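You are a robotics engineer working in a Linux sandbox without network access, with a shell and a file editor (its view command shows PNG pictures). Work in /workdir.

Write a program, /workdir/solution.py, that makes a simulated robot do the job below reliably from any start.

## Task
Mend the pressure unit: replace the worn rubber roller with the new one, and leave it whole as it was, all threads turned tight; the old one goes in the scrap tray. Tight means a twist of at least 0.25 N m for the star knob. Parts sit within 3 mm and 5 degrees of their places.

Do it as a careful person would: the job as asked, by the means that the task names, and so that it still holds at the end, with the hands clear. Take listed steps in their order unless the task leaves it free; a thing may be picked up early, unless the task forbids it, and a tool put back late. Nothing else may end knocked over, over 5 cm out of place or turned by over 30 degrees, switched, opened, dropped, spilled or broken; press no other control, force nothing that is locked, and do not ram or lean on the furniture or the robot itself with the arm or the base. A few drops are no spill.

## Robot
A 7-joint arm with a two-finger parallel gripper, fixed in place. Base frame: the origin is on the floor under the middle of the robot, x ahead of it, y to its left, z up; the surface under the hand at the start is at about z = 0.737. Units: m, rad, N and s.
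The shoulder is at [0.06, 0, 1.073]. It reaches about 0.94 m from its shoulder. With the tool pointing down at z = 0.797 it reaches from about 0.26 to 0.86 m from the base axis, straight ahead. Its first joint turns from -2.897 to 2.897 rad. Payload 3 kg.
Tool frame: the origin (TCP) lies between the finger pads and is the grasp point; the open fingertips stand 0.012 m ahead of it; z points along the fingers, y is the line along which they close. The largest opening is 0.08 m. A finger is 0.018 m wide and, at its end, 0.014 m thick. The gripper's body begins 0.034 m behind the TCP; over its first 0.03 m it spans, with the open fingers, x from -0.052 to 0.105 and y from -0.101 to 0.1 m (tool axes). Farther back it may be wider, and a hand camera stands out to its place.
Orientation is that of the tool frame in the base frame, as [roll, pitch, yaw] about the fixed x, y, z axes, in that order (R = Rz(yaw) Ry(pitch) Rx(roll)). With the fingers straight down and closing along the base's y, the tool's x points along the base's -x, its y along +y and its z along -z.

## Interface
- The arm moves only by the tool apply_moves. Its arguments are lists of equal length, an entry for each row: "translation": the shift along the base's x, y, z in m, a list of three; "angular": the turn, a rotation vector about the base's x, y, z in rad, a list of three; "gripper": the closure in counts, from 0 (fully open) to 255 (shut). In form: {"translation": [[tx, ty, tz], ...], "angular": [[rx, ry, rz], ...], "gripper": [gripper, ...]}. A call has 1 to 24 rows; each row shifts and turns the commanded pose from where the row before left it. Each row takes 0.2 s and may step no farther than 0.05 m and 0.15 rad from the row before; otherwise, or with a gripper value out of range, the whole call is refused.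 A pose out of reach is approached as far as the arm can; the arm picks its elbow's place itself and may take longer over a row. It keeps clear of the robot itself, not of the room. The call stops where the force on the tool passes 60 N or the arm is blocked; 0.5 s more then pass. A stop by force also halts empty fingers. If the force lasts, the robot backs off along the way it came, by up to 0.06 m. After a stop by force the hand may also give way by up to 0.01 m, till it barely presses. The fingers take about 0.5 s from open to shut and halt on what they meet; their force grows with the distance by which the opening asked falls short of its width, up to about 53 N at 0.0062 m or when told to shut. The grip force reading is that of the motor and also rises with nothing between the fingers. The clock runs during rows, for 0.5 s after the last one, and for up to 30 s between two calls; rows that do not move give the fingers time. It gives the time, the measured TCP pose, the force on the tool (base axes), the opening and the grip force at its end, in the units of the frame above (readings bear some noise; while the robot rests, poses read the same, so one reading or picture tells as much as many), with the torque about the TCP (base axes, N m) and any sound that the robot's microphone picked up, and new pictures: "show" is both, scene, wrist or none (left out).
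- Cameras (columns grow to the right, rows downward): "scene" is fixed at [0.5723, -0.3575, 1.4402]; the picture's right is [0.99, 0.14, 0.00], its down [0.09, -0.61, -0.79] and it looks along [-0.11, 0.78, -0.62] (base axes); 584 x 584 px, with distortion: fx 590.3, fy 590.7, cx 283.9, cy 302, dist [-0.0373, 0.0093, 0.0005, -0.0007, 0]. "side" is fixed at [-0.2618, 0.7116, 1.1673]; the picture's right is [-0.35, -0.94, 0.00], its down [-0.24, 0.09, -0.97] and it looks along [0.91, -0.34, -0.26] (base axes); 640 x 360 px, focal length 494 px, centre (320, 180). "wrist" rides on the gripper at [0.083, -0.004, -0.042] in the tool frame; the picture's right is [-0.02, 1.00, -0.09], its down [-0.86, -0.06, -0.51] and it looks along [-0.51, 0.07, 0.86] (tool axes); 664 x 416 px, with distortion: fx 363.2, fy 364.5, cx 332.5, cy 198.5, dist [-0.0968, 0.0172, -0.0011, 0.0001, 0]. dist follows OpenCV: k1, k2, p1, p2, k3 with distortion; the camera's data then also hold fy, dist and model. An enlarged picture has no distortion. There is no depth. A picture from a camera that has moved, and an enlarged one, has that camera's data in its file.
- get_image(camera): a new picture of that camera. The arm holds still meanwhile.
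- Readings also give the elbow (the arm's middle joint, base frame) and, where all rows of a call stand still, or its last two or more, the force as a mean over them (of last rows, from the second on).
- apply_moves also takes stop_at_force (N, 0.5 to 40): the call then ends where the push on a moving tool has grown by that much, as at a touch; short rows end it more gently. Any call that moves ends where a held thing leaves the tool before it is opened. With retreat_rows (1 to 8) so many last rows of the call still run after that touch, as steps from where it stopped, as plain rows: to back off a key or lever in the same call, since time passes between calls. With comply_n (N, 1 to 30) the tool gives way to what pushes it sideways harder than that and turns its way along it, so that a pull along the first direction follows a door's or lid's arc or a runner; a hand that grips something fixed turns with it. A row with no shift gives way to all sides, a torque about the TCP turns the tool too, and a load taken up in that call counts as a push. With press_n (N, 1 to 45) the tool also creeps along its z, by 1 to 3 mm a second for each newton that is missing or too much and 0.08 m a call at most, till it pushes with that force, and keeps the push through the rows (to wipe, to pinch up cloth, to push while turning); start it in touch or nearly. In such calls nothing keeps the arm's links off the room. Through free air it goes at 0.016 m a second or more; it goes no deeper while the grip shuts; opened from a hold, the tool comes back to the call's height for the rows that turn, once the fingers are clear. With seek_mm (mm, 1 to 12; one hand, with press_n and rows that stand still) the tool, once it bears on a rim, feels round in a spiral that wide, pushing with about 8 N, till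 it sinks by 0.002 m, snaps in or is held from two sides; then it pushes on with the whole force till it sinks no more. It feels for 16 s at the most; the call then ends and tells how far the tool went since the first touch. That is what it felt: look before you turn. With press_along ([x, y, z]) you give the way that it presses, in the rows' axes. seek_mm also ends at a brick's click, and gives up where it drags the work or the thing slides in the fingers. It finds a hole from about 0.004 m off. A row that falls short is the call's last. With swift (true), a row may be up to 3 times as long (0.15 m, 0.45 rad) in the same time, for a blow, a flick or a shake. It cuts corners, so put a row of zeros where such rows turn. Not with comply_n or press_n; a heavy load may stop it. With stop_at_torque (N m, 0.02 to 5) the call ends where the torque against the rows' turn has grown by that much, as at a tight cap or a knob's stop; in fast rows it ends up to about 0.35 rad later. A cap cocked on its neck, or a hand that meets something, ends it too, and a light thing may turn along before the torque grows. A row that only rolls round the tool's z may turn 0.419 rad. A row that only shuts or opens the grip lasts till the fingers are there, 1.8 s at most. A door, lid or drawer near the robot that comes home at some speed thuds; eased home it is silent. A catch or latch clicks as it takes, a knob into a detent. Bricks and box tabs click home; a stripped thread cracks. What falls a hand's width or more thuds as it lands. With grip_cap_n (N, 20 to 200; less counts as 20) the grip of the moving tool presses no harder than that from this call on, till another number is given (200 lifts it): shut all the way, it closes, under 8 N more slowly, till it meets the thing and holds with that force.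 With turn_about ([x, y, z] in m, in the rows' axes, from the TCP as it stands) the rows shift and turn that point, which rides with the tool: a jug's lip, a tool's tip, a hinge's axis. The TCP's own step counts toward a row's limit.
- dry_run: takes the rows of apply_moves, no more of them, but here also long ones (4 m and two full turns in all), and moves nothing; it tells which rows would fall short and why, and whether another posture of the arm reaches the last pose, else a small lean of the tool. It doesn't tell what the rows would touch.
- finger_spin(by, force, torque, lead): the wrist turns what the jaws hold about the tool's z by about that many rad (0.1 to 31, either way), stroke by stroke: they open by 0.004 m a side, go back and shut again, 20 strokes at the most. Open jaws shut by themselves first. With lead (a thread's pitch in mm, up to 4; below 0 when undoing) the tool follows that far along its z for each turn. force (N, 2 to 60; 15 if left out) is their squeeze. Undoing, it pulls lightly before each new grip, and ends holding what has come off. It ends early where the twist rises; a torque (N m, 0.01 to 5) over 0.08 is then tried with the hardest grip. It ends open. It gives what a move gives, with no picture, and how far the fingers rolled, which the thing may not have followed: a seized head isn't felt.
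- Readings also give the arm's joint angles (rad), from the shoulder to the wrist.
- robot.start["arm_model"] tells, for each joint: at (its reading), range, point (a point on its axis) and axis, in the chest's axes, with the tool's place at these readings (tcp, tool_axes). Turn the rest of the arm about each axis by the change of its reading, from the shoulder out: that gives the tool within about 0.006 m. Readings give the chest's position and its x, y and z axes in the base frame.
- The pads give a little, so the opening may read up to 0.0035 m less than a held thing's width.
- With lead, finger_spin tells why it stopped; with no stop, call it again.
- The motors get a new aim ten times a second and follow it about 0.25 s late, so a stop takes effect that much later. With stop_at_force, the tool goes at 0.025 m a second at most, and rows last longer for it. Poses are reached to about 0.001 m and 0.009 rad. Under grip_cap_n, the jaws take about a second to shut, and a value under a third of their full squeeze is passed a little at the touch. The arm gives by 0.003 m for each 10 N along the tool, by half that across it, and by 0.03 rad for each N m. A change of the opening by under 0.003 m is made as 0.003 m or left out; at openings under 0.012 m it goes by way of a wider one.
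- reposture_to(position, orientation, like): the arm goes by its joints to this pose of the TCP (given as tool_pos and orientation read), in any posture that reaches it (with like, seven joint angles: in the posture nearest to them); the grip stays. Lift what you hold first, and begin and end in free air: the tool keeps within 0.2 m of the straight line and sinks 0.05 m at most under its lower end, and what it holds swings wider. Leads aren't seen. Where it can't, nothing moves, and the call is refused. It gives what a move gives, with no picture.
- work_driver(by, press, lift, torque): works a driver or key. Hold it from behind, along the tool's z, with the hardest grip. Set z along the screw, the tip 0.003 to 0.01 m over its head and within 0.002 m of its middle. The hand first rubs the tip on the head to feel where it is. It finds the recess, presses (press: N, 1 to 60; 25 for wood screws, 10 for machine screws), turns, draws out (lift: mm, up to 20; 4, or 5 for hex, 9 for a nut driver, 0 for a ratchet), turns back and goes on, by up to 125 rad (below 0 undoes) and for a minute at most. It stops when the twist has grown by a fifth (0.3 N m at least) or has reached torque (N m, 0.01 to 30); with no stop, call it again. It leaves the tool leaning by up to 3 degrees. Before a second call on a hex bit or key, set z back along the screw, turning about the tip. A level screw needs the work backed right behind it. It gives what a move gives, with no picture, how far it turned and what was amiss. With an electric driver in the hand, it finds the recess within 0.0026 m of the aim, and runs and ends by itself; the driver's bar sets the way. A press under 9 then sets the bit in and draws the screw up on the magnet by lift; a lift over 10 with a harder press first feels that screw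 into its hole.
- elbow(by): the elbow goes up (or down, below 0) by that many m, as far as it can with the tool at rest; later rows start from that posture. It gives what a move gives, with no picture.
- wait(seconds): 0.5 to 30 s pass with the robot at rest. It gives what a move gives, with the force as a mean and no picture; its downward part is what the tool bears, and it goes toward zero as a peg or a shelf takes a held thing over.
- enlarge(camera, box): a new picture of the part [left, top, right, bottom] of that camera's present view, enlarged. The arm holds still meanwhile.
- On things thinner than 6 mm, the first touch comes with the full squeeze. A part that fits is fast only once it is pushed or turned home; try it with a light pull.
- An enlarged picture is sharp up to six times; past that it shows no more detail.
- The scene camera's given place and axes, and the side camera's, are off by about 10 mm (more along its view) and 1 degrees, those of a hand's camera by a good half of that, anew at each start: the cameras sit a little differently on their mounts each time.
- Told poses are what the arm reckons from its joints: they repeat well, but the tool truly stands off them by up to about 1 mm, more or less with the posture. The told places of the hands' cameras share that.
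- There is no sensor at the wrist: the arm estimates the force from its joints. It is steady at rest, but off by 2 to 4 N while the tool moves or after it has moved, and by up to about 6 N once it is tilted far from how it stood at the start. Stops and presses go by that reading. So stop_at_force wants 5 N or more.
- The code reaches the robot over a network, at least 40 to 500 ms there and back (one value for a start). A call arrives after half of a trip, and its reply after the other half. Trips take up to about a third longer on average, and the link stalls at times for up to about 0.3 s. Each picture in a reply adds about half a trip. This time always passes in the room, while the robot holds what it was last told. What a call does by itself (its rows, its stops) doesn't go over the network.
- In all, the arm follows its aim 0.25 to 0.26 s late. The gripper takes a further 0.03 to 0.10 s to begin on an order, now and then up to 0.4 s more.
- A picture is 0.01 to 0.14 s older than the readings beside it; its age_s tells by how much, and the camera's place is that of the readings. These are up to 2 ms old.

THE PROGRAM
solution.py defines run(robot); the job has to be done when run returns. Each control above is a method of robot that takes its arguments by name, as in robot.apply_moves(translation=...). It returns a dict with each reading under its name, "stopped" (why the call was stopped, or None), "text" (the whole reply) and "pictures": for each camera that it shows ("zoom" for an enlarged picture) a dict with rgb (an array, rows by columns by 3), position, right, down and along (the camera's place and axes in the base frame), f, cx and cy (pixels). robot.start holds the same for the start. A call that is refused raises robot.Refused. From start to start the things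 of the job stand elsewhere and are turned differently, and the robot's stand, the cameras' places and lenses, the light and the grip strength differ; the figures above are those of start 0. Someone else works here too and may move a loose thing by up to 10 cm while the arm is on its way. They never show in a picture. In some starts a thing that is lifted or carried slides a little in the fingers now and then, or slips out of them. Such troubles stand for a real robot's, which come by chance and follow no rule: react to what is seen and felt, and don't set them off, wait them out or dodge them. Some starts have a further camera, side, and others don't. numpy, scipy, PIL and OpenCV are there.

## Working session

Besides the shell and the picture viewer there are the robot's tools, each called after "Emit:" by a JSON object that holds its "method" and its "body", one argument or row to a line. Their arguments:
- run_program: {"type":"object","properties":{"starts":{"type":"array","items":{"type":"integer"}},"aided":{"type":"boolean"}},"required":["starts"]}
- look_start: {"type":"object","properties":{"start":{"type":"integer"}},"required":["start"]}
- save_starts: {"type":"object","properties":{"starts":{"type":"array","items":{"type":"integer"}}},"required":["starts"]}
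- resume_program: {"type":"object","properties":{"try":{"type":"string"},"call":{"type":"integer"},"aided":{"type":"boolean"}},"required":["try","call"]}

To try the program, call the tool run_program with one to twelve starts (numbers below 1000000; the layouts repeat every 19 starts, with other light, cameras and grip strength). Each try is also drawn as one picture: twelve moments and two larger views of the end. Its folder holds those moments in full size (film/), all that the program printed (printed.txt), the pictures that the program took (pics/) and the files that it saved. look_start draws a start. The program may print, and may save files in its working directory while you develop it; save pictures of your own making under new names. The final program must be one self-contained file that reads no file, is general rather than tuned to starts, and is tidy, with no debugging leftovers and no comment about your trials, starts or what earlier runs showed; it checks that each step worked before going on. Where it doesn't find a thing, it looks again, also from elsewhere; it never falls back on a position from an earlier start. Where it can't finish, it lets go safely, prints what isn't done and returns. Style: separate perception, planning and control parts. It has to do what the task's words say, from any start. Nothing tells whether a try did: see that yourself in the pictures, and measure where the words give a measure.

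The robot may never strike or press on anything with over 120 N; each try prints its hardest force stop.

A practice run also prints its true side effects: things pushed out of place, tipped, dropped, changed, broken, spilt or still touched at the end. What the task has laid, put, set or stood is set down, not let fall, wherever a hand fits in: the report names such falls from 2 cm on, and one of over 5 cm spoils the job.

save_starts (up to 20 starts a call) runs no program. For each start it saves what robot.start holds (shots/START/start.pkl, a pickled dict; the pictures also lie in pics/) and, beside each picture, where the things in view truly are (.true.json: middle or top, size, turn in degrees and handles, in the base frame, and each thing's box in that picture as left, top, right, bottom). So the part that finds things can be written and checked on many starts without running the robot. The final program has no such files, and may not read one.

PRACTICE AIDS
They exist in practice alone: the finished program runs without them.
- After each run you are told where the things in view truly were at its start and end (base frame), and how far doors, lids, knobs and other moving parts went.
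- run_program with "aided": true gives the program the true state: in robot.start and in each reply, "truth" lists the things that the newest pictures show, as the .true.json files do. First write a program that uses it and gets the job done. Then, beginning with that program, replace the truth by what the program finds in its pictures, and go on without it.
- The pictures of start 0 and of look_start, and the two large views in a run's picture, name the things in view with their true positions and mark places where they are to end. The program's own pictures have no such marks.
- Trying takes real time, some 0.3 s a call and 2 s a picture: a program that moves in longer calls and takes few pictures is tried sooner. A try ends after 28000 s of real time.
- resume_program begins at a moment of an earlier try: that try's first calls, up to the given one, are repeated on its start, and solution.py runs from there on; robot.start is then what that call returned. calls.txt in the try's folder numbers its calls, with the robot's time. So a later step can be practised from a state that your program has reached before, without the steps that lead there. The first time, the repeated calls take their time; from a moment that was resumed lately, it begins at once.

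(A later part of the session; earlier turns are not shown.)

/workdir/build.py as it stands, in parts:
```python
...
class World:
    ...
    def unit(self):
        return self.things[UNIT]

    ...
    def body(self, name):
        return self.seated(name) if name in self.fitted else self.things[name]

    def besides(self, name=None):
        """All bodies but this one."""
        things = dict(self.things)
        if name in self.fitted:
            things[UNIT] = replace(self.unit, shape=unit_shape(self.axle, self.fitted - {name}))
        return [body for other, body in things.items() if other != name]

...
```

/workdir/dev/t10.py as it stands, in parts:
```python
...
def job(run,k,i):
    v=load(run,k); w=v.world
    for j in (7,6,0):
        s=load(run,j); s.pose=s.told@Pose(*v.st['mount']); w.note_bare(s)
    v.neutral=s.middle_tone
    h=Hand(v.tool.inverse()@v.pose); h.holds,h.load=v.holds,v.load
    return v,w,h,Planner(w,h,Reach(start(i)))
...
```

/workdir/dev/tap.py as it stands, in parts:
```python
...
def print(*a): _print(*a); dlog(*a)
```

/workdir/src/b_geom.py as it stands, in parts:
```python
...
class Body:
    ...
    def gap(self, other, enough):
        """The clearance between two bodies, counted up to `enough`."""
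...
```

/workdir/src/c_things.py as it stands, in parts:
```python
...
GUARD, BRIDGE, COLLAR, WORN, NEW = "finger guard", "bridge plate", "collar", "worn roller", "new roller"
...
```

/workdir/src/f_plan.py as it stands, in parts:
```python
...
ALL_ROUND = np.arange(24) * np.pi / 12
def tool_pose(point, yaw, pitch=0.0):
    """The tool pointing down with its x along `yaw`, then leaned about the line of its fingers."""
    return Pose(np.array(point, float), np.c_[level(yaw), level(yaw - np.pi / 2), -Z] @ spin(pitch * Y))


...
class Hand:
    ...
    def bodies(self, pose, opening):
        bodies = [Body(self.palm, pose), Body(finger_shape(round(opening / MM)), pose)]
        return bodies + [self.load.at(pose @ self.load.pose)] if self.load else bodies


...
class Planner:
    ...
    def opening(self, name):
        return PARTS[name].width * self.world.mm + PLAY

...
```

```bash
cd /workdir && cat src/h_job.py
```

```text
# ====================================================================== the job

STROKE = 4.2                        # one turn of the wrist, well inside its range
LEAD = 1.25 * MM / (2 * np.pi)      # a knob's rise for each radian
BRACE = 6 * MM                      # the arm's give under the push that keeps the unit from turning
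TIGHT = 0.45                        # the twist aimed at, in N m; the margin over 0.25 covers the reading's error
HOME = 2.5 * MM                     # a part that is nearer than this to its seat is on it


class Job:
    def __init__(self, robot):
        self.robot, self.arm, self.world, self.reach = robot, Arm(robot), World(), Reach(robot.start)
        self.view = View(robot.start["pictures"]["wrist"])
        self.mount, self.table_tone = ORIGIN, None
        self.hand = Hand(self.arm.pose.inverse() @ self.view.pose)
        self.plan = Planner(self.world, self.hand, self.reach)

    # ---- getting about and looking

    @property
    def jaws(self):
        return self.arm.width if self.hand.load else max(self.arm.width, self.arm.opening)

    def travel(self, goal):
        stopped = self.arm.move(*self.plan.route(self.arm.aim, goal, self.jaws), stride=0.03 if self.hand.load else 0.045)
        self.check_hold()
        if stopped:
            raise Trouble("the arm was stopped on its way")

    def look(self, viewpoint=None):
        if viewpoint:
            self.travel(viewpoint)
        picture = self.arm.picture()
        self.view = View(picture, self.mount, self.hand.bodies(self.arm.pose, self.arm.width)[1:2], self.table_tone)
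        self.check_hold()
        if self.hand.holds:
            self.check_load()
            self.view.cover.append(self.held)
        return self.view

    def unit_guesses(self):
        """Where to look for the unit: where the fixed cameras see it, then all round the robot."""
        bearings = self.reach.bearing(self.arm.pose.p) + np.array(sorted(np.arange(-1.5, 1.6, 0.1), key=abs))
        ring = np.array([at_height(self.reach.shoulder + 0.62 * level(bearing), self.world.table) for bearing in bearings])
        for camera in ("scene", "side"):
            if camera in self.robot.start["pictures"]:
                view = View(self.robot.start["pictures"][camera])
                ahead = ring[np.argmin(np.linalg.norm(view.project(ring) - view.centre, axis=1))]
                unit = self.world.spot_unit(view, ahead, 0.6)
                if unit:
                    yield unit.pose.p
        yield from ring[np.round((bearings - bearings[0]) / 0.1) % 5 == 0]

    def survey(self):
        """Find the unit, calibrate the wrist camera on it and map what stands around it."""
        world = self.world
        self.mount = ORIGIN
        for guess in self.unit_guesses():
            unit = world.spot_unit(self.look(self.plan.viewpoint(guess + 0.05 * Z, 0.42)), guess, 0.25)
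            if unit:
                break
        else:
            raise Trouble("the unit is nowhere to be seen")
        world.things[UNIT], self.table_tone = unit, self.view.middle_tone
        views, sightings = [self.view], [unit]
        for twist, pitch in ((0.9, -0.2), (0, 0.15), (0, -0.4), (-1.1, -0.3), (-2.1, -0.1), (-2.9, -0.2)):
            view = self.look(self.plan.viewpoint(unit.middle, 0.25, twist, pitch))
            found = search(view, unit, 0.04, 0, ways=ANY_WAY)
            if found and found[0][0] > world.SURE:
                views, sightings = views + [view], sightings + [found[0][1]]
        if len(views) < 5:
            raise Trouble("the unit could not be measured")
        self.mount, world.things[UNIT] = calibrate(views, sightings, unit)
        self.hand.camera = self.arm.pose.inverse() @ self.view.told @ self.mount
        world.table = world.unit.foot
        world.read_build(views)
        for along in (-0.22, 0.22):
            views.append(self.look(self.plan.viewpoint(world.unit.pose.outward([along, -0.08, 0]), 0.44)))
        overviews = [views[0], *views[-2:]]
        world.seek_leaflet(overviews, self.reach.bearing(world.unit.pose.p))
        for view in overviews:
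            world.note_bare(view)
        for name in (NEW, TRAY):
            if not any(world.seek(name, view, world.unit.pose.p, 0.5) for view in reversed(overviews)):
                self.find(name)

    def find(self, name):
        """Look for a thing that isn't where it was: first from here, then from above, then farther afield."""
        world = self.world
        last = at_height(world.things.get(name, world.unit).middle, world.table)
        fallen = name in world.lost
        if not fallen and world.seek(name, self.view, last, 0.13):
            return
        afield = [last + 0.22 * level(world.unit.pose.yaw + side * np.pi / 3) for side in (0, 5, 4, 3, 2, 1)]
        for target, twists in [(last, (0, -1.5, -2.9, 1.1))] + [(place, (0, -1.5)) for place in afield]:
            views = []
            for twist in twists:
                views.append(self.look(self.plan.viewpoint(target + 0.03 * Z, 0.3, twist)))
                if ((not fallen and world.seek(name, self.view, target, 0.3))
                        or (name in PARTS and len(views) > 1 and world.seek_fallen(name, views, target, 0.17))):
                    world.lost.discard(name)
                    return
        raise Trouble(f"the {name} is nowhere to be seen")

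    def sight(self, name, working_pose, seat=None):
        """Look closely at a thing, or one seat of the unit, from near where the hand is to work on it."""
        if name in self.world.lost:
            self.find(name)
        for _ in range(3):
            before = self.world.things[name]
            target = self.world.seated(seat) if seat else before
            view = self.look(self.plan.close_viewpoint(working_pose(), self.jaws, target, self.world.besides(name), self.view))
            followed = self.world.follow(name, view)
            if not followed:
                print(f"The {name} isn't seen where it was; looking for it.")
                self.find(name)
            if norm(self.world.things[name].middle - before.middle) < (0.015 if followed else 0.003):
                return
        raise Trouble(f"the {name} could not be seen clearly")

    # ---- taking and leaving parts

    @property
    def held(self):
        return self.hand.load.at(self.arm.pose @ self.hand.load.pose)

    def shut_on(self, name):
        self.arm.grip(0)
        if not -4 * MM < self.arm.width - PARTS[name].width * self.world.mm < 2.5 * MM:
            raise Trouble(f"the fingers missed the {name}")

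    def let_go(self):
        body = self.held
        self.arm.grip(self.plan.opening(self.hand.holds))
        self.hand.holds = self.hand.load = None
        return body

    def check_hold(self):
        name = self.hand.holds
        if name and self.arm.width < 0.4 * PARTS[name].width * self.world.mm:
            self.world.lose(name, self.held)
            self.hand.holds = self.hand.load = None
            raise Trouble(f"the {name} slipped out of the fingers")

    def check_load(self):
        """See in the latest picture whether the held part has slid in the fingers."""
        before = self.held
        seen = see_load(self.view, self.hand.holds, before, self.arm.pose)
        if seen:
            slid = norm((seen.middle - before.middle) @ self.arm.pose.R * [1, 0, 1])
            pivoted = norm(seen.pose.R[:, 2] - before.pose.R[:, 2]) * before.size / 2
            if max(slid, pivoted) > 1.5 * MM:
                self.hand.take(self.hand.holds, seen, self.arm.pose)

    def height_over(self, z):
        """How high the held part is over this level. If it seems high, look whether it has only slid."""
        self.check_hold()
        if self.held.foot - z > HOME:
            self.look()
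        return self.held.foot - z

    def close_on(self, name, grasp, body):
        arm, across = self.arm, grasp.R[:, 1]
        arm.opening = self.plan.opening(name)
        self.travel(grasp.shifted((max(body.top - grasp.p[2], 0) + FINGERTIP + 6 * MM) * normalised(Z - across[2] * across)))
        if arm.move(grasp, stride=5 * MM, stop_at_force=10) and norm(arm.pose.p - grasp.p) > 2.5 * MM:
            raise Trouble(f"the fingers met something at the {name}")
        arm.settle(grasp, 0.5 * MM, 0.1 if PARTS[name].long else 0.03)
        self.shut_on(name)

    def pick(self, name):
        """Take a part from the table or off the unit, unless it is in the hand already."""
        world = self.world
        if self.hand.holds == name:
            return
        if name in world.fitted and name in KNOBS:
            body = self.unscrew(name)
        else:
            self.sight(UNIT if name in world.fitted else name, lambda: self.plan.grasp(name, world.body(name)))
            body = world.body(name)
            self.close_on(name, self.plan.grasp(name, body), body)
        self.hand.take(name, body, self.arm.pose)
        world.remove(name)
        if body.gap(world.unit, 0.01) < 0.01:
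            self.draw_off(name)

    def draw_off(self, name):
        """Ease the held part up till it is clear of the pins."""
        world = self.world
        on_pin = norm((self.held.middle - world.seated(name).middle)[:2]) < self.held.size / 4
        clear = world.table + PARTS[name].entry * world.mm + 4 * MM if on_pin else self.held.foot + 0.02
        for force in (10, 12, 16, 20):
            self.arm.rise(max(clear + 3 * MM - self.held.foot, MM), stride=5 * MM, stop_at_force=force)
            self.check_hold()
            if self.held.foot > clear:
                return
            self.arm.wiggle(0.004 if PARTS[name].long else 0.15)
        world.lose(name, self.let_go())
        if on_pin and name in KNOBS:
            world.add(name)
        raise Trouble(f"the {name} sticks on the unit")

    def put_down(self, *places):
        """Lower the held part till it is felt to stand at one of these places, and only then let go."""
        arm, name, floor = self.arm, self.hand.holds, places[0].p[2]
        self.look(self.plan.raised_clear(self.plan.holding(*places), self.jaws))
        for force in (7, 10):
            arm.rise(floor - self.held.foot - 7 * MM, stride=5 * MM, stop_at_force=force)
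            height = self.height_over(floor)
            if height < HOME:
                break
        if abs(height) > 6 * MM:
            raise Blocked(f"the {name} found no footing")
        body = self.let_go()
        self.world.things[name] = body.at(Pose(at_height(body.pose.p, floor), spin(body.pose.yaw * Z)))
        if body.tilt > 0.5:
            self.world.lose(name, body)
        arm.rise(0.04, stride=0.02)

    # ---- pins and threads

    def lower_onto_pin(self, name, home):
        """Bring the held part over its pin and ease it down till it meets something."""
        arm, part = self.arm, PARTS[name]
        over = home.shifted(((part.entry - part.seat) * self.world.mm + 7 * MM) * Z)
        self.travel(over.shifted(5 * MM * Z))
        arm.settle(over, lever=0.1 if part.long else 0.03)
        self.check_hold()
        arm.rise(home.p[2] - arm.pose.p[2] - 5 * MM, stride=4 * MM, stop_at_force=10)
        self.check_hold()

    def slide_home(self, name):
        """Slide the held part down its pins, stirring it wherever it catches; tells whether it got home."""
        arm, world = self.arm, self.world
        self.sight(UNIT, lambda: self.plan.holding(world.seated(name).pose))
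        self.lower_onto_pin(name, self.plan.holding(world.seated(name).pose))
        seat = world.seated(name).foot
        for radius in (0.7 * MM, 0.7 * MM, 1.5 * MM, 2.2 * MM):
            if self.height_over(seat) < HOME:
                break
            arm.wiggle(0.006 if PARTS[name].long else 0.15, radius, press_n=8)
            self.check_hold()
            arm.rise(seat - self.held.foot - 5 * MM, stride=4 * MM, stop_at_force=10)
        return self.height_over(seat) < HOME

    def stroke_start(self, point, direction):
        """The tool over a knob, wound up for a stroke counter-clockwise (1) or clockwise (-1)."""
        return tool_pose(point, self.reach.yaw_for(point, self.reach.middle_twist + direction * STROKE / 2))

    def stroke_left(self, direction):
        return STROKE / 2 + direction * (self.reach.twist(self.arm.aim) - self.reach.middle_twist)

    def sight_seat(self, name):
        self.sight(UNIT, lambda: self.plan.above(self.world.seated(name)), seat=name)

    def measure(self, name):
        """How high above its seat a part is seen on its pin. If it isn't there, it counts as lost."""
        world = self.world
        self.sight_seat(name)
        height = world.height_on_pin(name, self.view)
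        for twist in (-0.8, -2.5):
            if height is None and world.follow(UNIT, self.look(self.plan.viewpoint(world.seated(name).middle, 0.2, twist))):
                height = world.height_on_pin(name, self.view)
        if height is None:
            world.lose(name, world.seated(name))
            raise Trouble(f"the {name} isn't seen on the unit")
        return height

    def grip_knob(self, name, direction):
        """Look at a knob on its stud and close the fingers on it; gives its height above its seat."""
        height = self.measure(name)
        seated = self.world.seated(name)
        knob = seated.at(seated.pose.shifted(height * Z))
        self.close_on(name, self.stroke_start(knob.pose.p + PARTS[name].grip * self.world.mm * Z, direction), knob)
        return height

    def regrip(self, name, point, direction):
        arm, start = self.arm, self.stroke_start(point, direction)
        arm.grip(self.plan.opening(name), arm.aim.lifted_to(arm.pose.p[2]))
        arm.turn(self.reach.twist(arm.aim) - self.reach.twist(start))
        arm.settle(start, 0.7 * MM)
        self.shut_on(name)

    def unscrew(self, name):
        """Turn a knob till a light pull lifts it; gives it as it then is, in the fingers."""
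        arm, world = self.arm, self.world
        height = self.grip_knob(name, 1)
        seated, grip = world.seated(name), arm.pose.p - height * Z
        arm.rise(-BRACE)
        arm.turn(0.6, swing=0.1)
        arm.rise(BRACE)
        for _ in range(16):
            stroke = self.stroke_left(1)
            if arm.turn(stroke, stroke * LEAD, stop_at_torque=0.5):
                raise Trouble(f"the {name} doesn't turn freely")
            height, before = min(height + stroke * LEAD, THREAD * world.mm), arm.pose.p
            if height > THREAD * world.mm - 2.5 * MM:
                arm.rise(4 * MM, stride=MM, stop_at_force=6)
                if arm.pose.p[2] > before[2] + 3 * MM:
                    return seated.at(seated.pose.shifted(at_height(arm.pose.p - grip, height + arm.pose.p[2] - before[2])))
            self.regrip(name, grip + height * Z, 1)
        raise Trouble(f"the {name} doesn't come off")

    def start_thread(self, name):
        """Set the held knob on its stud and turn it under a light push; tells whether it dropped to the thread."""
        arm, world = self.arm, self.world
        self.sight_seat(name)
        stud = self.stroke_start(world.seated(name).pose.p, -1)
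        self.lower_onto_pin(name, stud.shifted(-stud.R @ self.hand.load.pose.p))
        for radius in (0, 0.8 * MM, 1.8 * MM):
            if radius:
                arm.wiggle(0, radius, press_n=8)
            arm.turn(-STROKE / 3, swing=0.14, about=self.held.pose.p, press_n=7, stop_at_torque=0.5)
            if self.height_over(stud.p[2] + THREAD * world.mm - 0.7 * MM) < HOME:
                return True
        return False

    def tighten(self, name):
        """Run a knob down its thread, slowly near the seat, pushing the unit onto the table all the while."""
        arm = self.arm
        height = self.grip_knob(name, -1)
        grip = arm.pose.p - height * Z
        while height > -2.5 * MM:
            if self.stroke_left(-1) < 0.3:
                self.regrip(name, grip + max(height, 0) * Z, -1)
            wrist, free_run = arm.wrist, (height - 0.8 * MM) / LEAD
            stroke, swing = (min(self.stroke_left(-1), free_run), 0.4) if free_run > 0.5 else (self.stroke_left(-1), 0.06)
            arm.move(arm.aim.lifted_to(grip[2] + max(height, 0) - BRACE))
            if arm.turn(-stroke, -stroke * LEAD, swing, stop_at_torque=0.35) and self.nip_up():
                arm.grip(self.plan.opening(name), arm.aim.lifted_to(arm.pose.p[2]))
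                arm.rise(0.04, stride=0.02)
                return
            height -= max(arm.wrist - wrist, 0.1) * LEAD
        raise Trouble(f"the {name} doesn't come tight")

    def nip_up(self):
        """Turn the gripped knob on in small steps, weighing the twist after each; tells whether it came tight."""
        arm, width, readings, snug = self.arm, self.arm.width, [], 0
        arm.rise(-BRACE)
        while self.stroke_left(-1) > -0.25:
            arm.turn(-0.03, swing=0.03)
            readings.append(arm.torque)
            twist = sum(readings[-4:]) / 4
            snug += twist > 0.3
            if twist > TIGHT or snug > 8 or (snug and arm.width > width + MM):
                return True
            if len(readings) >= 6 and twist < 0.05:
                break
        return False

    # ---- the steps

    def set_aside(self, name):
        self.pick(name)
        self.put_down(self.plan.parking(self.held))

    def scrap(self, name):
        world = self.world
        if name in world.lost:
            self.find(name)
        if not world.in_tray(name):
            self.pick(name)
            self.sight(TRAY, lambda: self.plan.holding(*self.plan.scrap_places()))
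            self.put_down(*self.plan.scrap_places())
        self.sight(name, lambda: self.plan.above(world.things[name]))
        if not world.follow(TRAY, self.view):
            self.find(TRAY)
        if not world.in_tray(name):
            raise Trouble(f"the {name} isn't in the {TRAY}")

    def refit(self, name):
        world = self.world
        if name not in world.fitted:
            self.pick(name)
            for _ in range(4):
                if np.pi - self.hand.load.tilt > (0.05 if name in KNOBS else 0.1):
                    self.set_aside(name)
                    self.pick(name)
            if not (self.start_thread(name) if name in KNOBS else self.slide_home(name)):
                self.draw_off(name)
                self.set_aside(name)
                raise Trouble(f"the {name} didn't go onto the unit")
            self.let_go()
            world.add(name)
            self.arm.rise(0.04, stride=0.02)
        if name in KNOBS:
            self.tighten(name)
        if self.measure(name) > HOME:
            if name not in KNOBS:
                world.lose(name, world.seated(name))
            raise Trouble(f"the {name} isn't down on its seat")

    def recover(self, trouble):
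        """Back away from a trouble; where something was in the way, see again where the loose things are."""
        arm = self.arm
        if not self.hand.holds and arm.width > 0.01:
            arm.grip(max(arm.opening, min(arm.width + PLAY, WIDE_OPEN) if arm.opening == 0 else 0))
        arm.move(self.plan.raised_clear(arm.pose, self.jaws), stride=5 * MM, stop_at_force=20)
        if not self.hand.holds:
            arm.grip(WIDE_OPEN)
        self.check_hold()
        if isinstance(trouble, Blocked):
            for name in set(self.world.things) - {LEAFLET} - self.world.lost:
                if not self.world.follow(name, self.look(self.plan.viewpoint(self.world.things[name].middle, 0.3))):
                    self.find(name)

    def persist(self, step, *arguments):
        trouble = None
        for _ in range(6):
            try:
                if trouble:
                    print(f"Trying again, as {trouble}.")
                    self.recover(trouble)
                return step(*arguments)
            except (Trouble, self.robot.Refused) as latest:
                trouble = latest
        raise Trouble(trouble)

    def withdraw(self):
        """Set down whatever is still held and lift the open hand clear of everything."""
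        arm = self.arm
        if self.hand.holds:
            with suppress(Trouble):
                self.put_down(self.plan.parking(self.held))
        if self.hand.holds:
            arm.rise(self.world.table - self.held.foot - 5 * MM, stride=5 * MM, stop_at_force=8)
            self.let_go()
        self.recover(None)
        arm.move(self.plan.raised_clear(arm.pose, WIDE_OPEN, margin=0.12))


def run(robot):
    job = Job(robot)
    steps = [("find the things", job.survey)]
    steps += [(f"take off the {name}", job.set_aside, name) for name in (*KNOBS, GUARD, BRIDGE, COLLAR)]
    steps += [(f"put the {WORN} in the {TRAY}", job.scrap, WORN)]
    steps += [(f"fit the {name}", job.refit, name) for name in (NEW, COLLAR, BRIDGE, GUARD, *KNOBS)]
    steps += [(f"see that the {WORN} is still in the {TRAY}", job.scrap, WORN)]
    try:
        while steps:
            job.persist(*steps[0][1:])
            steps.pop(0)
        print("The unit is mended.")
    except Trouble as trouble:
        print(f"Giving up, as {trouble}. Not done: {'; '.join(step[0] for step in steps)}.")
    job.withdraw()
```

```bash
cd /workdir && cat dev/mk.sh dev/tap.py dev/drop.py dev/res.py dev/lg.sh dev/d.py dev/t10.py dev/ed.py dev/sv.py; ls runs | tail -15; ls dev
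```

```text
#!/bin/bash
cd /workdir; cat src/*.py > solution.py; for f in "$@"; do cat dev/$f.py >> solution.py; done; python -m py_compile solution.py


# ---- development wrapper
import pickle as _pk, time as _tm, traceback as _tb
np.set_printoptions(precision=1,suppress=True,linewidth=200)
_LOG=[]; _S={'n':0,'pic':0,'truth':{}}
def dlog(*a): _LOG.append(' '.join(map(str,a)))
class Tap:
    def __init__(s,r): s.r=r; s.start=r.start; s.Refused=r.Refused
    def __getattr__(s,name):
        def call(**kw):
            r=getattr(s.r,name)(**kw); _S['n']+=1
            if 'tool_pos' in r:
                o={k:v for k,v in kw.items() if k not in('translation','angular','gripper')}
                snd=[x for x in r['text'].split('\n') if 'sound' in x or 'heard' in x]
                dlog(f"  #{_S['n']} t{r['clock']:.0f} n{len(kw.get('gripper',[]))} d{np.sum(kw.get('translation',[[0]]),0)*1000} a{np.degrees(np.sum(kw.get('angular',[[0]]),0))} g{kw.get('gripper',[0])[0]} {o or ''} -> p{np.array(r['tool_pos'])*1000} y{np.degrees(r['orientation'][2]):.1f} F{np.array(r['ft_force'])} T{r['wrist_torque'][2]} w{r['gripper_width']*1000:.1f} q{r['joint angles'][6]:.2f}",(r['stopped'] or '')[:90],snd or '')
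            if r.get('truth') is not None: _S['truth']=r['truth']
            return r
        return call
def _pack(b): return None if b is None else (b.pose.p,b.pose.R,b.scale,np.ptp(b.shape.corners,axis=0))
def _state(j):
    w=j.world
    return dict(table=w.table,axle=w.axle,fitted=w.fitted,things={k:_pack(b) for k,b in w.things.items()},holds=j.hand.holds,load=_pack(j.hand.load),
                mount=(j.mount.p,j.mount.R),tool=(j.arm.pose.p,j.arm.pose.R),width=j.arm.width,opening=j.arm.opening,truth=_S['truth'],n=_S['n'])
def _held_truth(j):
    T=_S['truth']; T=T.get('things',[]) if isinstance(T,dict) else T
    return [f"{t['name'][:10]} {j.arm.pose.inward(t['centre'])*1000} t{t.get('tilt')}" for t in T if j.hand.holds and 'centre' in t and norm(j.arm.pose.p-t['centre'])<0.04] or ''
_picture=Arm.picture
def _pic(arm):
    p=_picture(arm); st=_state(_S['job']); st['pic']={**p,'rgb':cv2.imencode('.png',p['rgb'])[1]}
    _pk.dump(st,open(f"v{_S['pic']:03d}.pkl",'wb')); dlog(f"  v{_S['pic']}",_held_truth(_S['job'])); _S['pic']+=1
    return p
Arm.picture=_pic
_init=Job.__init__
def _ini(j,r): _init(j,r); _S['job']=j
Job.__init__=_ini
def _spy(cls,name,show):
    f=getattr(cls,name) if cls else globals()[name]
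    def g(*a,**k):
        r=f(*a,**k); dlog('  *',name,show(r,*a)); return r
    if cls: setattr(cls,name,g)
    else: globals()[name]=g
def _b(b): return 'None' if b is None else f"{b.pose.p*1000} y{np.degrees(b.pose.yaw):.2f} t{np.degrees(b.tilt):.1f} s{b.scale:.3f}"
#_spy(None,'search',lambda r,*a:[(round(q,2),_b(b)) for q,b in r[:1]]+[round(q,2) for q,b in r[1:]])
_spy(None,'calibrate',lambda r,*a:f"{r[0].p*1000} {spin_of(r[0].R)*1000} {_b(r[1])} {[round(support(v,r[1]),2) for v in a[0]]}")
_spy(None,'see_load',lambda r,v,n,b,t:r and f"{support(v,r):.2f} {(r.pose.p-b.pose.p)@t.R*1000} {np.degrees(spin_of(r.pose.R@b.pose.R.T)@t.R)}")
_spy(None,'find_tray',lambda r,*a:_b(r)+(str(np.ptp(r.shape.corners,axis=0)*1000) if r else ''))
_spy(World,'read_build',lambda r,w,v:f"{w.axle} {_b(w.unit)} {r and [round(x,2) for x in r.values()]}")
_spy(World,'convincing',lambda r,w,n,v,q,b,*e:f"{n} {r} q{q:.2f} c{colour_share(v,b,PARTS[n].colour if n in PARTS else 'any',w.besides(n)):.2f} {_b(b)}")
_spy(World,'seek_leaflet',lambda r,w,*a:f"{np.array(r[:6])*100} {_b(w.things.get(LEAFLET))}")
_spy(World,'height_on_pin',lambda r,w,n,v:f"{n} {r and round(r*1000,2)}")
_spy(Job,'height_over',lambda r,j,z:f"{r*1000:.1f}")
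_spy(World,'seek_fallen',lambda r,w,n,*a:f"{n} {r} {w.things[n].middle*1000} {_b(w.things[n])} TRUE {[(t['centre'],t['tilt']) for t in _S['truth'] if n.split()[-1] in t['name'] and 'steel' not in t['name'] and t['name'][:6]!='roller']}")
_persist=Job.persist
def _per(j,step,*a):
    dlog('==',step.__name__,*a,'call',_S['n'],'t',round(j.arm.reply['clock'])); _pk.dump(_state(j),open(f"state{_S['n']}.pkl",'wb')); return _persist(j,step,*a)
Job.persist=_per
_run=run
def run(robot):
    t=_tm.process_time()
    try: _run(Tap(robot))
    except Exception: print(_tb.format_exc()[-700:])
    finally:
        open('log.txt','w').write('\n'.join(_LOG)+'\n'); print('cpu',round(_tm.process_time()-t),'calls',_S['n'],'pics',_S['pic'])
_print=print
def print(*a): _print(*a); dlog(*a)

# ---- emulated drops for practice
_RATE=0.012
_get=Tap.__getattr__
def _getd(s,name):
    call=_get(s,name)
    if name!='apply_moves': return call
    if 'rng' not in _S:
        _S['rng']=np.random.default_rng(int(s.start['pictures']['wrist']['rgb'].sum())); _S['on']=_S['rng'].random()<0.6; print('drops',_S['on'])
    def g(**kw):
        j=_S['job']; T=np.array(kw['translation'])
        if _S['on'] and j.hand.holds and j.arm.opening==0 and 'press_n' not in kw and _S.get('drops',0)<5:
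            hit=np.flatnonzero((np.linalg.norm(T,axis=1)>0.002)&(_S['rng'].random(len(T))<_RATE))
            if len(hit):
                k=int(hit[0]); n=min(k+2,len(T)); _S['drops']=_S.get('drops',0)+1
                o=int(255*(1-(j.arm.width+0.006)/0.08))
                r=call(**{**kw,'translation':kw['translation'][:n],'angular':kw['angular'][:n],'gripper':[255]*k+[o]*(n-k)})
                dlog('DROP',j.hand.holds,j.world.unit.pose.inward(j.held.middle)*1000)
                r=call(translation=[[0,0,0.01]]*3+[[0,0,0]]*2,angular=[[0,0,0]]*5,gripper=[o]*3+[255]*2)
                return {**r,'stopped':'emulated slip'}
        return call(**kw)
    return g
Tap.__getattr__=_getd
import sys
run,n=sys.argv[1:3]
open('/workdir/dev/resume.py','w').write(f'''
_RUN='/workdir/runs/{run}/'; _N={n}; _SURVEY='/workdir/runs/{sys.argv[3] if len(sys.argv)>3 else run}/'
'''+'''
_line=[l for l in open(_RUN+'log.txt') if l.startswith('==') and f'call {_N} ' in l][0]
def _survey(j):
    st=_pk.load(open(_RUN+f'state{_N}.pkl','rb')); w=j.world; w.table,w.axle,w.fitted=st['table'],st['axle'],st['fitted']; _S['n']=_N
    for n,b in st['things'].items():
        sh=PARTS[n].shape if n in PARTS else unit_shape(w.axle,w.fitted) if n==UNIT else leaflet_shape() if n==LEAFLET else tray_shape(*(b[3][:2]/MM))
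        w.things[n]=Body(sh,Pose(b[0],b[1]),b[2])
    j.mount=Pose(*st['mount']); j.arm.opening=st['opening']; _S['pic']=8
    for k in(7,6,0):
        s=_pk.load(open(_SURVEY+f'v{k:03d}.pkl','rb')); v=View({**s['pic'],'rgb':cv2.imdecode(s['pic']['rgb'],1)},j.mount); w.note_bare(v)
    j.table_tone=v.middle_tone; j.hand.camera=Pose(*s['tool']).inverse()@v.pose
Job.survey=_survey
_per2=Job.persist
def _skip(j,step,*a):
    if step.__name__=='_survey': return step()
    if _S.get('go') or _line.startswith(f"== {step.__name__} {' '.join(a)}"): _S['go']=1; return _per2(j,step,*a)
Job.persist=_skip
_tapinit=Tap.__init__
def _ti(s,r):
    _tapinit(s,r); s0=_pk.load(open('/workdir/shots/0/start.pkl','rb'))
    s.start={**s0,**r.start,'pictures':r.get_image(camera='wrist')['pictures']}
Tap.__init__=_ti
''')
#!/bin/bash
# compact log printer
sed "s/  */ /g; s/\[ /[/g; s/ \]/]/g; s/-0\. /0 /g; s/-0\.\]/0]/g; s/\. / /g; s/\.\]/]/g; s/ d\[0 0 0\]//; s/ a\[0 0 0\]//; s/'stop_at_/s/; s/['{}:]//g; s/stopped in row/STOP/; s/show wrist//" | cut -c1-${1:-150}
import glob,pickle,sys,time,json
sys.path.insert(0,'/workdir/dev')
exec(compile(''.join(open(f).read() for f in sorted(glob.glob('/workdir/src/*.py'))),'/workdir/build.py','exec'))
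open('/workdir/build.py','w').write(''.join(open(f).read() for f in sorted(glob.glob('/workdir/src/*.py'))))
from PIL import Image
from tr import truth
np.set_printoptions(precision=2,suppress=True,linewidth=200)
def draw(v,bodies,k=1,text=''):
    im=cv2.resize(v.rgb,None,fx=k,fy=k,interpolation=cv2.INTER_CUBIC if k>=1 else cv2.INTER_AREA)
    for b in bodies:
        P,px,n=v.outline(b,[o for o in bodies if o is not b])
        for p in px:
            q=np.round((p+0.5)*k-0.5).astype(int); cv2.circle(im,tuple(q.tolist()),int(k>=1),(255,0,255),-1)
    cv2.putText(im,text,(3,12),0,0.45,(0,255,255),1)
    return im
def grid(ims,cols,out='/workdir/view/a.png'):
    h=max(i.shape[0] for i in ims); w=max(i.shape[1] for i in ims)
    W=np.zeros((h*((len(ims)+cols-1)//cols),w*cols,3),np.uint8)
    for j,i in enumerate(ims): W[h*(j//cols):h*(j//cols)+i.shape[0],w*(j%cols):w*(j%cols)+i.shape[1]]=i
    Image.fromarray(W).save(out)
def start(i): return pickle.load(open(f'/workdir/shots/{i}/start.pkl','rb'))
def load(run,k):
    st=pickle.load(open(glob.glob(f'/workdir/runs/{run}/v{k:03d}.pkl')[0],'rb'))
    w=World(); w.table,w.axle,w.fitted=st['table'],st['axle'],st['fitted']
    def B(n,b):
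        sh=PARTS[n].shape if n in PARTS else unit_shape(w.axle,w.fitted) if n==UNIT else leaflet_shape() if n==LEAFLET else tray_shape(*(b[3][:2]/MM))
        return Body(sh,Pose(b[0],b[1]),b[2])
    w.things={n:B(n,b) for n,b in st['things'].items()}
    pic={**st['pic'],'rgb':cv2.imdecode(st['pic']['rgb'],1)}; tool=Pose(*st['tool'])
    v=View(pic,Pose(*st['mount']),[Body(finger_shape(round(st['width']/MM)),tool)])
    v.tool,v.world,v.st=tool,w,st; v.holds=st['holds']; v.load=v.held=None
    if st['load']: v.load=B(st['holds'],st['load']); v.held=v.load.at(tool@v.load.pose)
    return v
from d import *
def job(run,k,i):
    v=load(run,k); w=v.world
    for j in (7,6,0):
        s=load(run,j); s.pose=s.told@Pose(*v.st['mount']); w.note_bare(s)
    v.neutral=s.middle_tone
    h=Hand(v.tool.inverse()@v.pose); h.holds,h.load=v.holds,v.load
    return v,w,h,Planner(w,h,Reach(start(i)))
if __name__=='__main__':
  for i in (2,9,12):
    v,w,h,p=job(f'013_start{i}',18,i); r=p.reach
    b=w.body(WORN); h.take(WORN,b,p.grasp(WORN,b)); w.set_fitted(w.fitted-{WORN})
    s=p.scrap_place(); print(i,r.shoulder,norm((s.p-r.shoulder)[:2]),w.things[TRAY].pose.inward(s.p),r.span,r.hand_length,r.hand_offset)
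    for t in np.arange(0,12,2)*np.pi/12:
        tool=r.leaned(s.turned(t*Z)@h.load.pose.inverse()); palm,f=h.bodies(tool,p.opening(WORN))[:2]
        print('  ',round(r.spare(tool),3),r.allows(tool),round(np.arccos(-tool.R[2,2]),2),[(n[:4],round(x.gap(o,.012)*1000,1)) for x in (palm,f) for n,o in w.things.items() if x.gap(o,.012)<.012])
def sub(f,a,b):
    f='/workdir/'+f; s=open(f).read(); assert s.count(a)==1,(f,s.count(a),a[:60]); open(f,'w').write(s.replace(a,b))
def between(f,a,b,new):
    f='/workdir/'+f; s=open(f).read(); assert s.count(a)==1,(f,s.count(a),a); i=s.index(a); j=s.index(b,i+1) if b else len(s); open(f,'w').write(s[:i]+new+s[j:])
from d import *
# sv.py run cols scale ks...
ims=[]
for k in sys.argv[4:]:
    run,k=k.split(':') if ':' in k else (sys.argv[1],k)
    raw=k.endswith('r'); v=load(run,int(k.rstrip('r')))
    ims.append(draw(v,[] if raw else list(v.world.things.values())+([v.held] if v.held else []),float(sys.argv[3]),f'{run} v{k}'))
grid(ims,int(sys.argv[2]))
013_start3
013_start4
013_start5
013_start6
013_start9
014_start19
014_start21
014_start23
014_start26
014_start27
014_start29
014_start30
014_start32
014_start33
014_start34
d.py
drop.py
e1.py
e2.py
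e3.py
e4.py
e5.py
ed.py
lg.sh
lib0.py
m1.py
m2.py
mk.sh
mont.py
res.py
resume.py
sv.py
t1.py
t10.py
t11.py
t12.py
t13.py
t2.py
t3.py
t4.py
t5.py
t6.py
t7.py
t8.py
t9.py
tap.py
tr.py
```

```bash
cd /workdir && cat dev/t13.py; ls runs/014_start33 | head -30; cat runs/014_start33/printed.txt
```

```text
from t10 import *
for i in (2,3,9,12):
    v,w,h,p=job(f'013_start{i}',18,i); r=p.reach; t=time.time()
    b=w.body(WORN); g=p.grasp(WORN,b); t1=time.time(); h.take(WORN,b,g); w.remove(WORN)
    tool=p.holding(*p.scrap_places()); t2=time.time()
    R=p.route(g.shifted(.07*Z),p.raised_clear(tool,.05),.05)
    print(i,w.things[TRAY].pose.inward(tool.p)*1000,np.arccos(-tool.R[2,2]).round(2),p.strain(tool,WORN).round(2),round(t1-t,1),round(t2-t1,1),round(time.time()-t2,1))
print(np.array([w.unit.pose.inward(q.p)*1000 for q in R]).round().T)
# tipped parts
v,w,h,p=job('013_start1',8,1)
for n,tip in((KNOBS[0],1.15),(KNOBS[0],np.pi/2),(KNOBS[0],np.pi),(COLLAR,np.pi/2),(WORN,np.pi/2)):
  out=[]
  for yaw in np.arange(6):
    h.holds=h.load=None
    b=Body(PARTS[n].shape,Pose(w.unit.pose.outward([-.2,-.08,0]),spin(yaw*Z)@spin(tip*X)),w.unit.scale).resting_on(w.table)
    try:
        g=p.grasp(n,b); h.take(n,b,g); pl=p.parking(b); t=p.holding(pl)
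        out.append(np.degrees([np.arccos(-g.R[2,2]),np.arccos(-t.R[2,2]),h.load.at(t@h.load.pose).tilt]).round())
    except Trouble as e: out.append(str(e))
  print(n,round(tip,2),*out)
for s,k in((4,9),(5,36),(12,9),(1,36),(5,19),(4,19),(5,22),(5,28),(5,25),(1,32),(6,24),(9,11),(5,13),(1,28)):
    v=load(f'013_start{s}',k); t=time.time(); b=see_load(v,v.holds,v.held,v.tool)
    print(s,k,v.holds,b and (round(support(v,b),2),(b.middle-v.held.middle)@v.tool.R*1000,np.degrees(spin_of(b.pose.R@v.held.pose.R.T)@v.tool.R)[1].round(1)),round(time.time()-t,1))
calls.txt
film
film.png
log.txt
pics
printed.txt
solution.py
state0.pkl
state147.pkl
state160.pkl
state175.pkl
state18.pkl
state94.pkl
v000.pkl
v001.pkl
v002.pkl
v003.pkl
v004.pkl
v005.pkl
v006.pkl
v007.pkl
v008.pkl
v009.pkl
v010.pkl
v011.pkl
v012.pkl
v013.pkl
v014.pkl
v015.pkl
v016.pkl
drops True
Trying again, as the hand has no room at the collar.
Trying again, as the hand has no room at the collar.
Trying again, as the hand has no room at the collar.
Trying again, as the hand has no room at the collar.
Trying again, as the hand has no room at the collar.
Giving up, as the hand has no room at the collar. Not done: take off the collar; put the worn roller in the scrap tray; fit the new roller; fit the collar; fit the bridge plate; fit the finger guard; fit the first star knob; fit the second star knob; see that the worn roller is still in the scrap tray.
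cpu 41 calls 194 pics 17
```

```bash
cd /workdir/dev && cat > t14.py <<'E'
from t10 import *
v,w,h,p=job('014_start33',16,14)
b=w.body(COLLAR); print(w.unit.scale,w.fitted,w.axle)
for yaw in ALL_ROUND[:12:2]:
    pose=b.pose@tool_pose(14*w.mm*Z,yaw)
    palm,f=h.bodies(pose,p.opening(COLLAR))[:2]
    print(round(yaw,2),[(n[:4],round(x.gap(o,.012)*1000,1)) for x in (palm,f) for n,o in zip(w.things,w.besides(COLLAR)) if x.gap(o,.012)<.012])
E
python t14.py; cd ..; sed -n '/== set_aside bridge/,$p' runs/014_start33/log.txt | dev/lg.sh 190
```

```text
0.9510333035949947 frozenset({'collar', 'worn roller'}) -52
0.0 [('unit', 1.3)]
0.52 [('unit', 11.2), ('unit', 1.3)]
1.05 [('unit', 6.4), ('unit', 1.3)]
1.57 [('unit', 6.4), ('unit', -6.3)]
2.09 [('unit', 6.4), ('unit', 1.3)]
2.62 [('unit', 11.2), ('unit', 1.3)]
== set_aside bridge plate call 160 t 349
 #161 t352 n11 d[139.5 178.7 104.1] a[0.1 -0.2 0] g74 -> p[143.9 717.3 895.2] y14.1 F[1 0.2 2.1] T0.03 w57.2 q-1.62 
 #162 t353 n1 g74  -> p[143.9 717 895.2] y14.0 F[1.3 0.6 1.7] T0.05 w57.2 q-1.62 
 v15 
 * convincing unit True q0.80 c1.00 [106.8 707.7 736.2] y14.12 t0.0 s0.951
 #163 t355 n4 d[-38.5 -10 -62] g108 -> p[105.3 707.6 833.3] y14.0 F[-0.5 0.3 0.9] T0.07 w46.2 q-1.53 
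 #164 t356 n4 d[0 0 -18] g108 sforce 10 -> p[105.8 707.6 815.2] y14.0 F[-0.6 0.1 -0.3] T0.11 w46.2 q-1.53 
 #165 t357 n1 d[0.6 0.1 -0.1] a[0.1 -0.1 0.1] g108 -> p[105.9 707.4 815.2] y14.0 F[-0.6 0 -0.3] T0.1 w46.2 q-1.53 
 #166 t358 n1 d[0.5 0.2 -0.1] a[0.1 -0.1 0.1] g108 -> p[106.1 707.4 815.3] y14.1 F[-0.3 0.5 0.1] T0.04 w46.2 q-1.52 
 #167 t359 n1 d[0.4 0.2 -0.1] a[-0.1 0.2 0] g108 -> p[107 708.1 815] y14.0 F[0.6 0 0.4] T0.06 w46.2 q-1.52 
 #168 t360 n2 g255 -> p[107.4 707.4 815.1] y14.4 F[-0.5 0 1.3] T0.05 w33.7 q-1.53 
 #169 t363 n7 d[0 0 33.7] g255 sforce 10 -> p[106.7 707.3 848.2] y14.4 F[1.2 1.1 -0.2] T-0.21 w33.7 q-1.54 
 #170 t366 n13 d[-129.8 -141 -32] a[0 0 0.1] g255 -> p[-22.3 566.8 816.3] y14.3 F[-0.3 3.1 -0.4] T-0.02 w33.7 q-1.20 
 #171 t369 n12 d[-180.4 145.1 -20] a[0 0 0.1] g255 -> p[-202.9 712 795.5] y14.3 F[0.4 1 -0.2] T0.16 w33.7 q-1.18 
 #172 t370 n1 g255  -> p[-203.2 711.7 796.2] y14.3 F[1.1 0.5 0.2] T0.12 w33.7 q-1.18 
 v16 [bridge pla [1.2 0 6.2] t0]
 * see_load 0.81 [0 -1 -1] [0 0.1 0.2]
 #173 t374 n12 d[0 0 -56] g255 sforce 7 -> p[-203.2 711.5 748] y14.3 F[1.8 -0.1 1.5] T0.16 w33.7 q-1.18 STOP 12 the force on the tool changed by as much as was asked; the commanded po 
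 * height_over 0.8
 #174 t375 n2 g108 -> p[-203.2 711.6 748] y14.3 F[0.8 2.1 0.8] T0.14 w45.6 q-1.18 
 #175 t376 n2 d[0 0 40] g108 -> p[-202.9 711.3 787.2] y14.3 F[0.7 0 -0.7] T-0.01 w45.6 q-1.18 
== set_aside collar call 175 t 376
Trying again, as the hand has no room at the collar.
 #176 t378 n2 g108 -> p[-203.1 711.5 787.4] y14.3 F[0.6 0.1 -0.5] T0.0 w45.6 q-1.18 
 #177 t378 n1 d[0.1 0 4.4] g108 sforce 20 -> p[-203 711.1 791.5] y14.3 F[0.6 1.7 -1.7] T-0.17 w45.6 q-1.18 
 #178 t380 n2 g0 -> p[-202.7 711.4 791.1] y14.3 F[0.4 1.1 -1.3] T-0.1 w79.8 q-1.18 
Trying again, as the hand has no room at the collar.
 #179 t381 n2 g0 -> p[-202.7 711.5 791.1] y14.3 F[0.4 1.1 -1.5] T-0.09 w79.8 q-1.18 
 #180 t382 n1 d[0.4 0 3.7] a[-0.1 0 0] g0 sforce 20 -> p[-202.9 711.2 794.7] y14.3 F[2.1 2.6 -1.2] T-0.09 w79.8 q-1.18 
 #181 t383 n2 g0 -> p[-202.9 711.1 795.6] y14.3 F[1.6 2.2 -0.7] T-0.09 w79.8 q-1.18 
Trying again, as the hand has no room at the collar.
 #182 t384 n2 g0 -> p[-202.9 711.1 795.6] y14.3 F[1.6 2.2 -0.7] T-0.09 w79.8 q-1.18 
 #183 t385 n1 d[-0.2 -0.4 -0.5] g0 sforce 20 -> p[-202.9 711.2 794.7] y14.3 F[1.5 1.9 -1] T0.02 w79.8 q-1.18 
 #184 t386 n2 g0 -> p[-202.9 711.3 794.8] y14.3 F[1.5 1.9 -1.1] T0.02 w79.8 q-1.18 
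Trying again, as the hand has no room at the collar.
 #185 t388 n2 g0 -> p[-202.9 711.2 794.8] y14.3 F[1.5 1.9 -1] T0.02 w79.8 q-1.18 
 #186 t389 n1 d[0 0.1 -0.8] g0 sforce 20 -> p[-202.8 711.2 794.2] y14.3 F[1.2 1.9 -1] T0.05 w79.8 q-1.18 
 #187 t390 n2 g0 -> p[-202.8 711.2 794.3] y14.3 F[1.2 2 -1] T0.05 w79.8 q-1.18 
Trying again, as the hand has no room at the collar.
 #188 t391 n2 g0 -> p[-202.8 711.2 794.3] y14.3 F[1.2 2 -1] T0.06 w79.8 q-1.18 
 #189 t392 n1 d[0.1 0 -0.5] g0 sforce 20 -> p[-202.6 711.2 793.4] y14.3 F[1.3 2.2 -0.9] T0.1 w79.8 q-1.18 
 #190 t393 n2 g0 -> p[-202.7 711.2 793.5] y14.3 F[1.4 2.2 -0.9] T0.11 w79.8 q-1.18 
Giving up, as the hand has no room at the collar Not done take off the collar; put the worn roller in the scrap tray; fit the new roller; fit the collar; fit the bridge plate; fit the finger
 #191 t394 n2 g0 -> p[-202.7 711.2 793.5] y14.3 F[1.3 2.3 -0.9] T0.1 w79.8 q-1.18 
 #192 t395 n1 d[0.1 0 -0.8] g0 sforce 20 -> p[-202.7 711.1 792.6] y14.3 F[1.3 2.5 -0.8] T0.12 w79.8 q-1.18 
 #193 t396 n2 g0 -> p[-202.7 711.1 792.7] y14.3 F[1.3 2.6 -0.7] T0.13 w79.8 q-1.18 
 #194 t398 n4 d[0 -0.1 129.2] g0 -> p[-202.5 710.9 921.6] y14.3 F[1.3 1.2 -2.6] T0.09 w79.8 q-1.20 
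```

View /workdir/runs/014_start33/film.png

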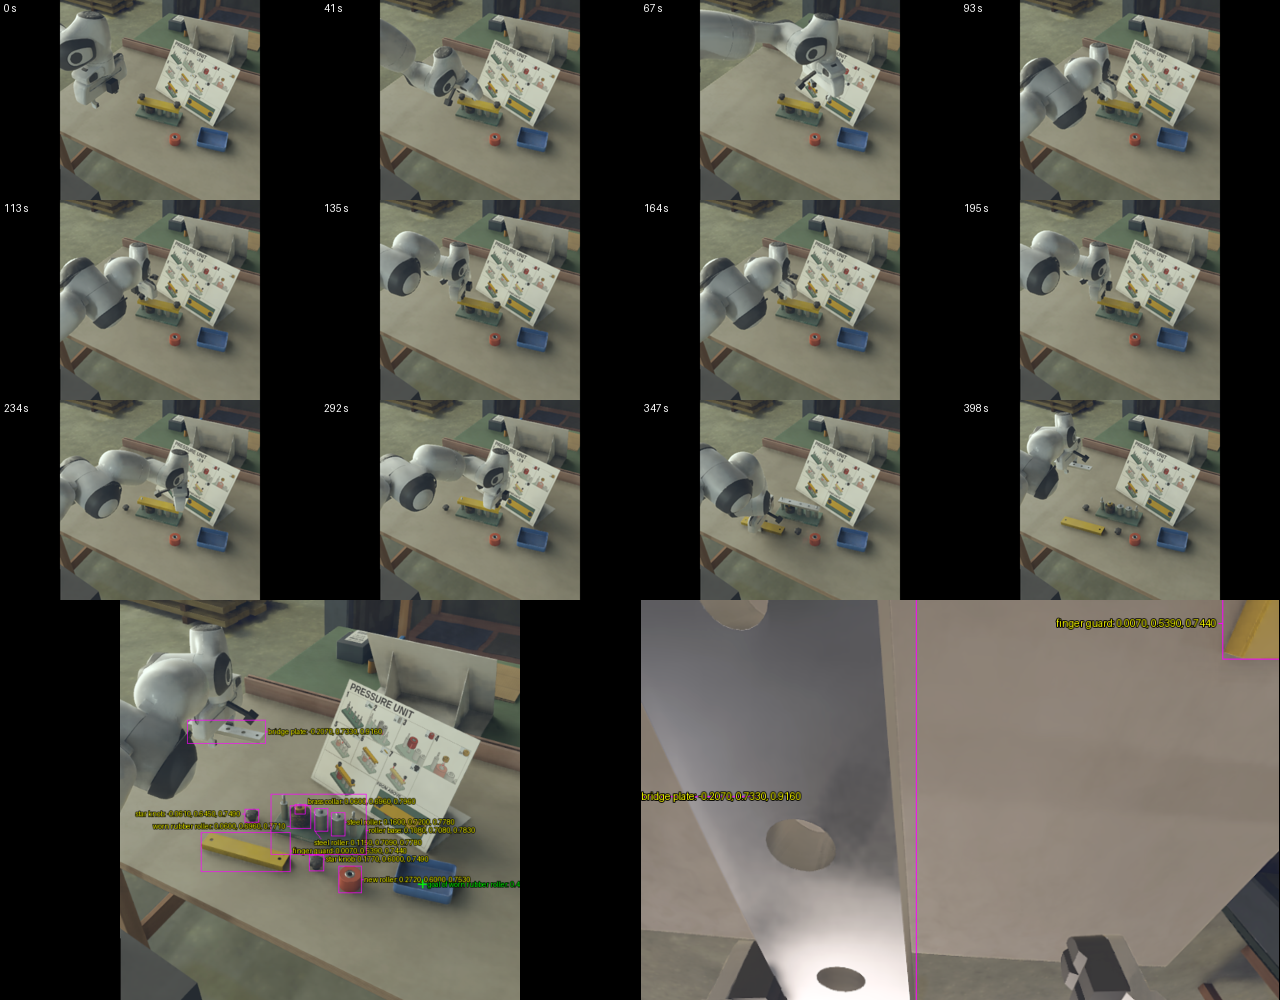

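```bash
cd /workdir; ls runs/014_start33/film; python -c "
from PIL import Image
import glob
for f in sorted(glob.glob('runs/014_start33/film/*')): print(f,Image.open(f).size)
"; grep -n "bridge" -A22 runs/014_start34/log.txt | sed -n '1,26p' | dev/lg.sh 170
```

```text
00_0s.png
01_41s.png
02_67s.png
03_93s.png
04_113s.png
05_135s.png
06_164s.png
07_195s.png
08_234s.png
09_292s.png
10_347s.png
11_398s.png
runs/014_start33/film/00_0s.png (640, 400)
runs/014_start33/film/01_41s.png (640, 400)
runs/014_start33/film/02_67s.png (640, 400)
runs/014_start33/film/03_93s.png (640, 400)
runs/014_start33/film/04_113s.png (640, 400)
runs/014_start33/film/05_135s.png (640, 400)
runs/014_start33/film/06_164s.png (640, 400)
runs/014_start33/film/07_195s.png (640, 400)
runs/014_start33/film/08_234s.png (640, 400)
runs/014_start33/film/09_292s.png (640, 400)
runs/014_start33/film/10_347s.png (640, 400)
runs/014_start33/film/11_398s.png (640, 400)
187== set_aside bridge plate call 148 t 320
188- #149 t324 n12 d[259.6 -16.2 107.8] a[0 0 -0.2] g67 -> p[582.2 343.6 901.5] y-36.4 F[0.8 2.4 -2.1] T0.03 w59.4 q-1.50 
189- #150 t324 n1 g67  -> p[581.9 343.2 901.7] y-36.4 F[0.5 1.9 -2.4] T0.05 w59.4 q-1.50 
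190- v15 
191- * convincing unit True q0.91 c1.00 [550.4 367.2 738.2] y-35.94 t0.0 s0.997
192- #151 t326 n4 d[-32.4 23.6 -62] a[0 0 0.2] g102 -> p[550.2 367.2 839.7] y-36.0 F[-0.5 3.7 -2.6] T0.0 w48.4 q-1.38 
193- #152 t328 n4 d[0 0 -18] g102 sforce 10 -> p[550.3 366.9 822.4] y-36.0 F[0.9 1.8 -3] T0.13 w48.4 q-1.37 
194- #153 t329 n2 g255 -> p[549.9 367.6 822.2] y-36.0 F[0.9 2.4 -3.4] T0.11 w35.2 q-1.37 
195- #154 t331 n7 d[0 0 34.9] g255 sforce 10 -> p[549.7 367.1 857.4] y-36.0 F[0.4 1.2 -6.1] T0.02 w35.2 q-1.40 
196- #155 t334 n14 d[-140.5 250.5 -61.9] a[-0.1 0.1 0.1] g255 -> p[409.5 616.9 794.8] y-35.9 F[-0.8 2.6 -5.3] T0.04 w35.2 q-1.04 
197- #156 t335 n1 g255  -> p[410 616.9 795.1] y-36.0 F[-1 2.9 -5.4] T0.02 w35.2 q-1.04 
198 v16 [bridge pla [1.3 0.2 7.1] t0]
199- * see_load 0.67 [0 -0.2 -0.9] [0 0.1 -0.1]
200- #157 t338 n11 d[0 0 -51.7] g255 sforce 7 -> p[409.7 617.9 750.8] y-36.0 F[1.3 3 -8.1] T0.15 w35.2 q-1.04 STOP 11 the force on the tool changed by as much as was aske
201- * height_over 0.4
202- #158 t340 n2 g102 -> p[410.1 617.2 750.8] y-36.0 F[0.9 3.1 -5.7] T0.16 w48.4 q-1.04 
203- #159 t341 n2 d[0 0 40] g102 -> p[410 616.6 790.1] y-36.0 F[1.3 3.5 -5.2] T0.0 w48.4 q-1.05 
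204-== set_aside collar call 159 t 341
205- #160 t344 n14 d[131.3 -293.3 98.3] a[-0.1 0.1 -29.9] g102 -> p[540.5 323.2 888.7] y-65.7 F[-1.9 3 -2.6] T0.11 w48.4 q-1.02 
206- #161 t345 n1 g102  -> p[540.6 323.3 888.7] y-65.7 F[-1.9 2.3 -2.6] T0.09 w48.4 q-1.02 
207- v17 
208- * convincing unit True q0.82 c1.00 [550.9 367.4 738.6] y-35.84 t0.0 s0.997
209- #162 t347 n5 d[-32.2 73.2 -62] a[0 0 0.1] g128 -> p[508.4 397.4 826.5] y-65.7 F[-0.1 2.8 -3.3] T0.09 w39.4 q-0.82 
210- #163 t348 n4 d[0 0 -18] g128 sforce 10 -> p[509 396.8 808.7] y-65.8 F[1.9 2.8 -2.5] T0.13 w39.4 q-0.81 
211- #164 t349 n1 d[-0.1 0.6 0.3] a[0 -0.1 0] g128 -> p[509 396.7 808.9] y-65.8 F[1.9 2.8 -2.6] T0.14 w39.4 q-0.81 
212- #165 t350 n1 d[-0.1 0.6 0.1] a[0 -0.1 0] g128 -> p[508.4 397.6 808.8] y-65.8 F[1.6 2.6 -3.7] T0.11 w39.4 q-0.81 
```

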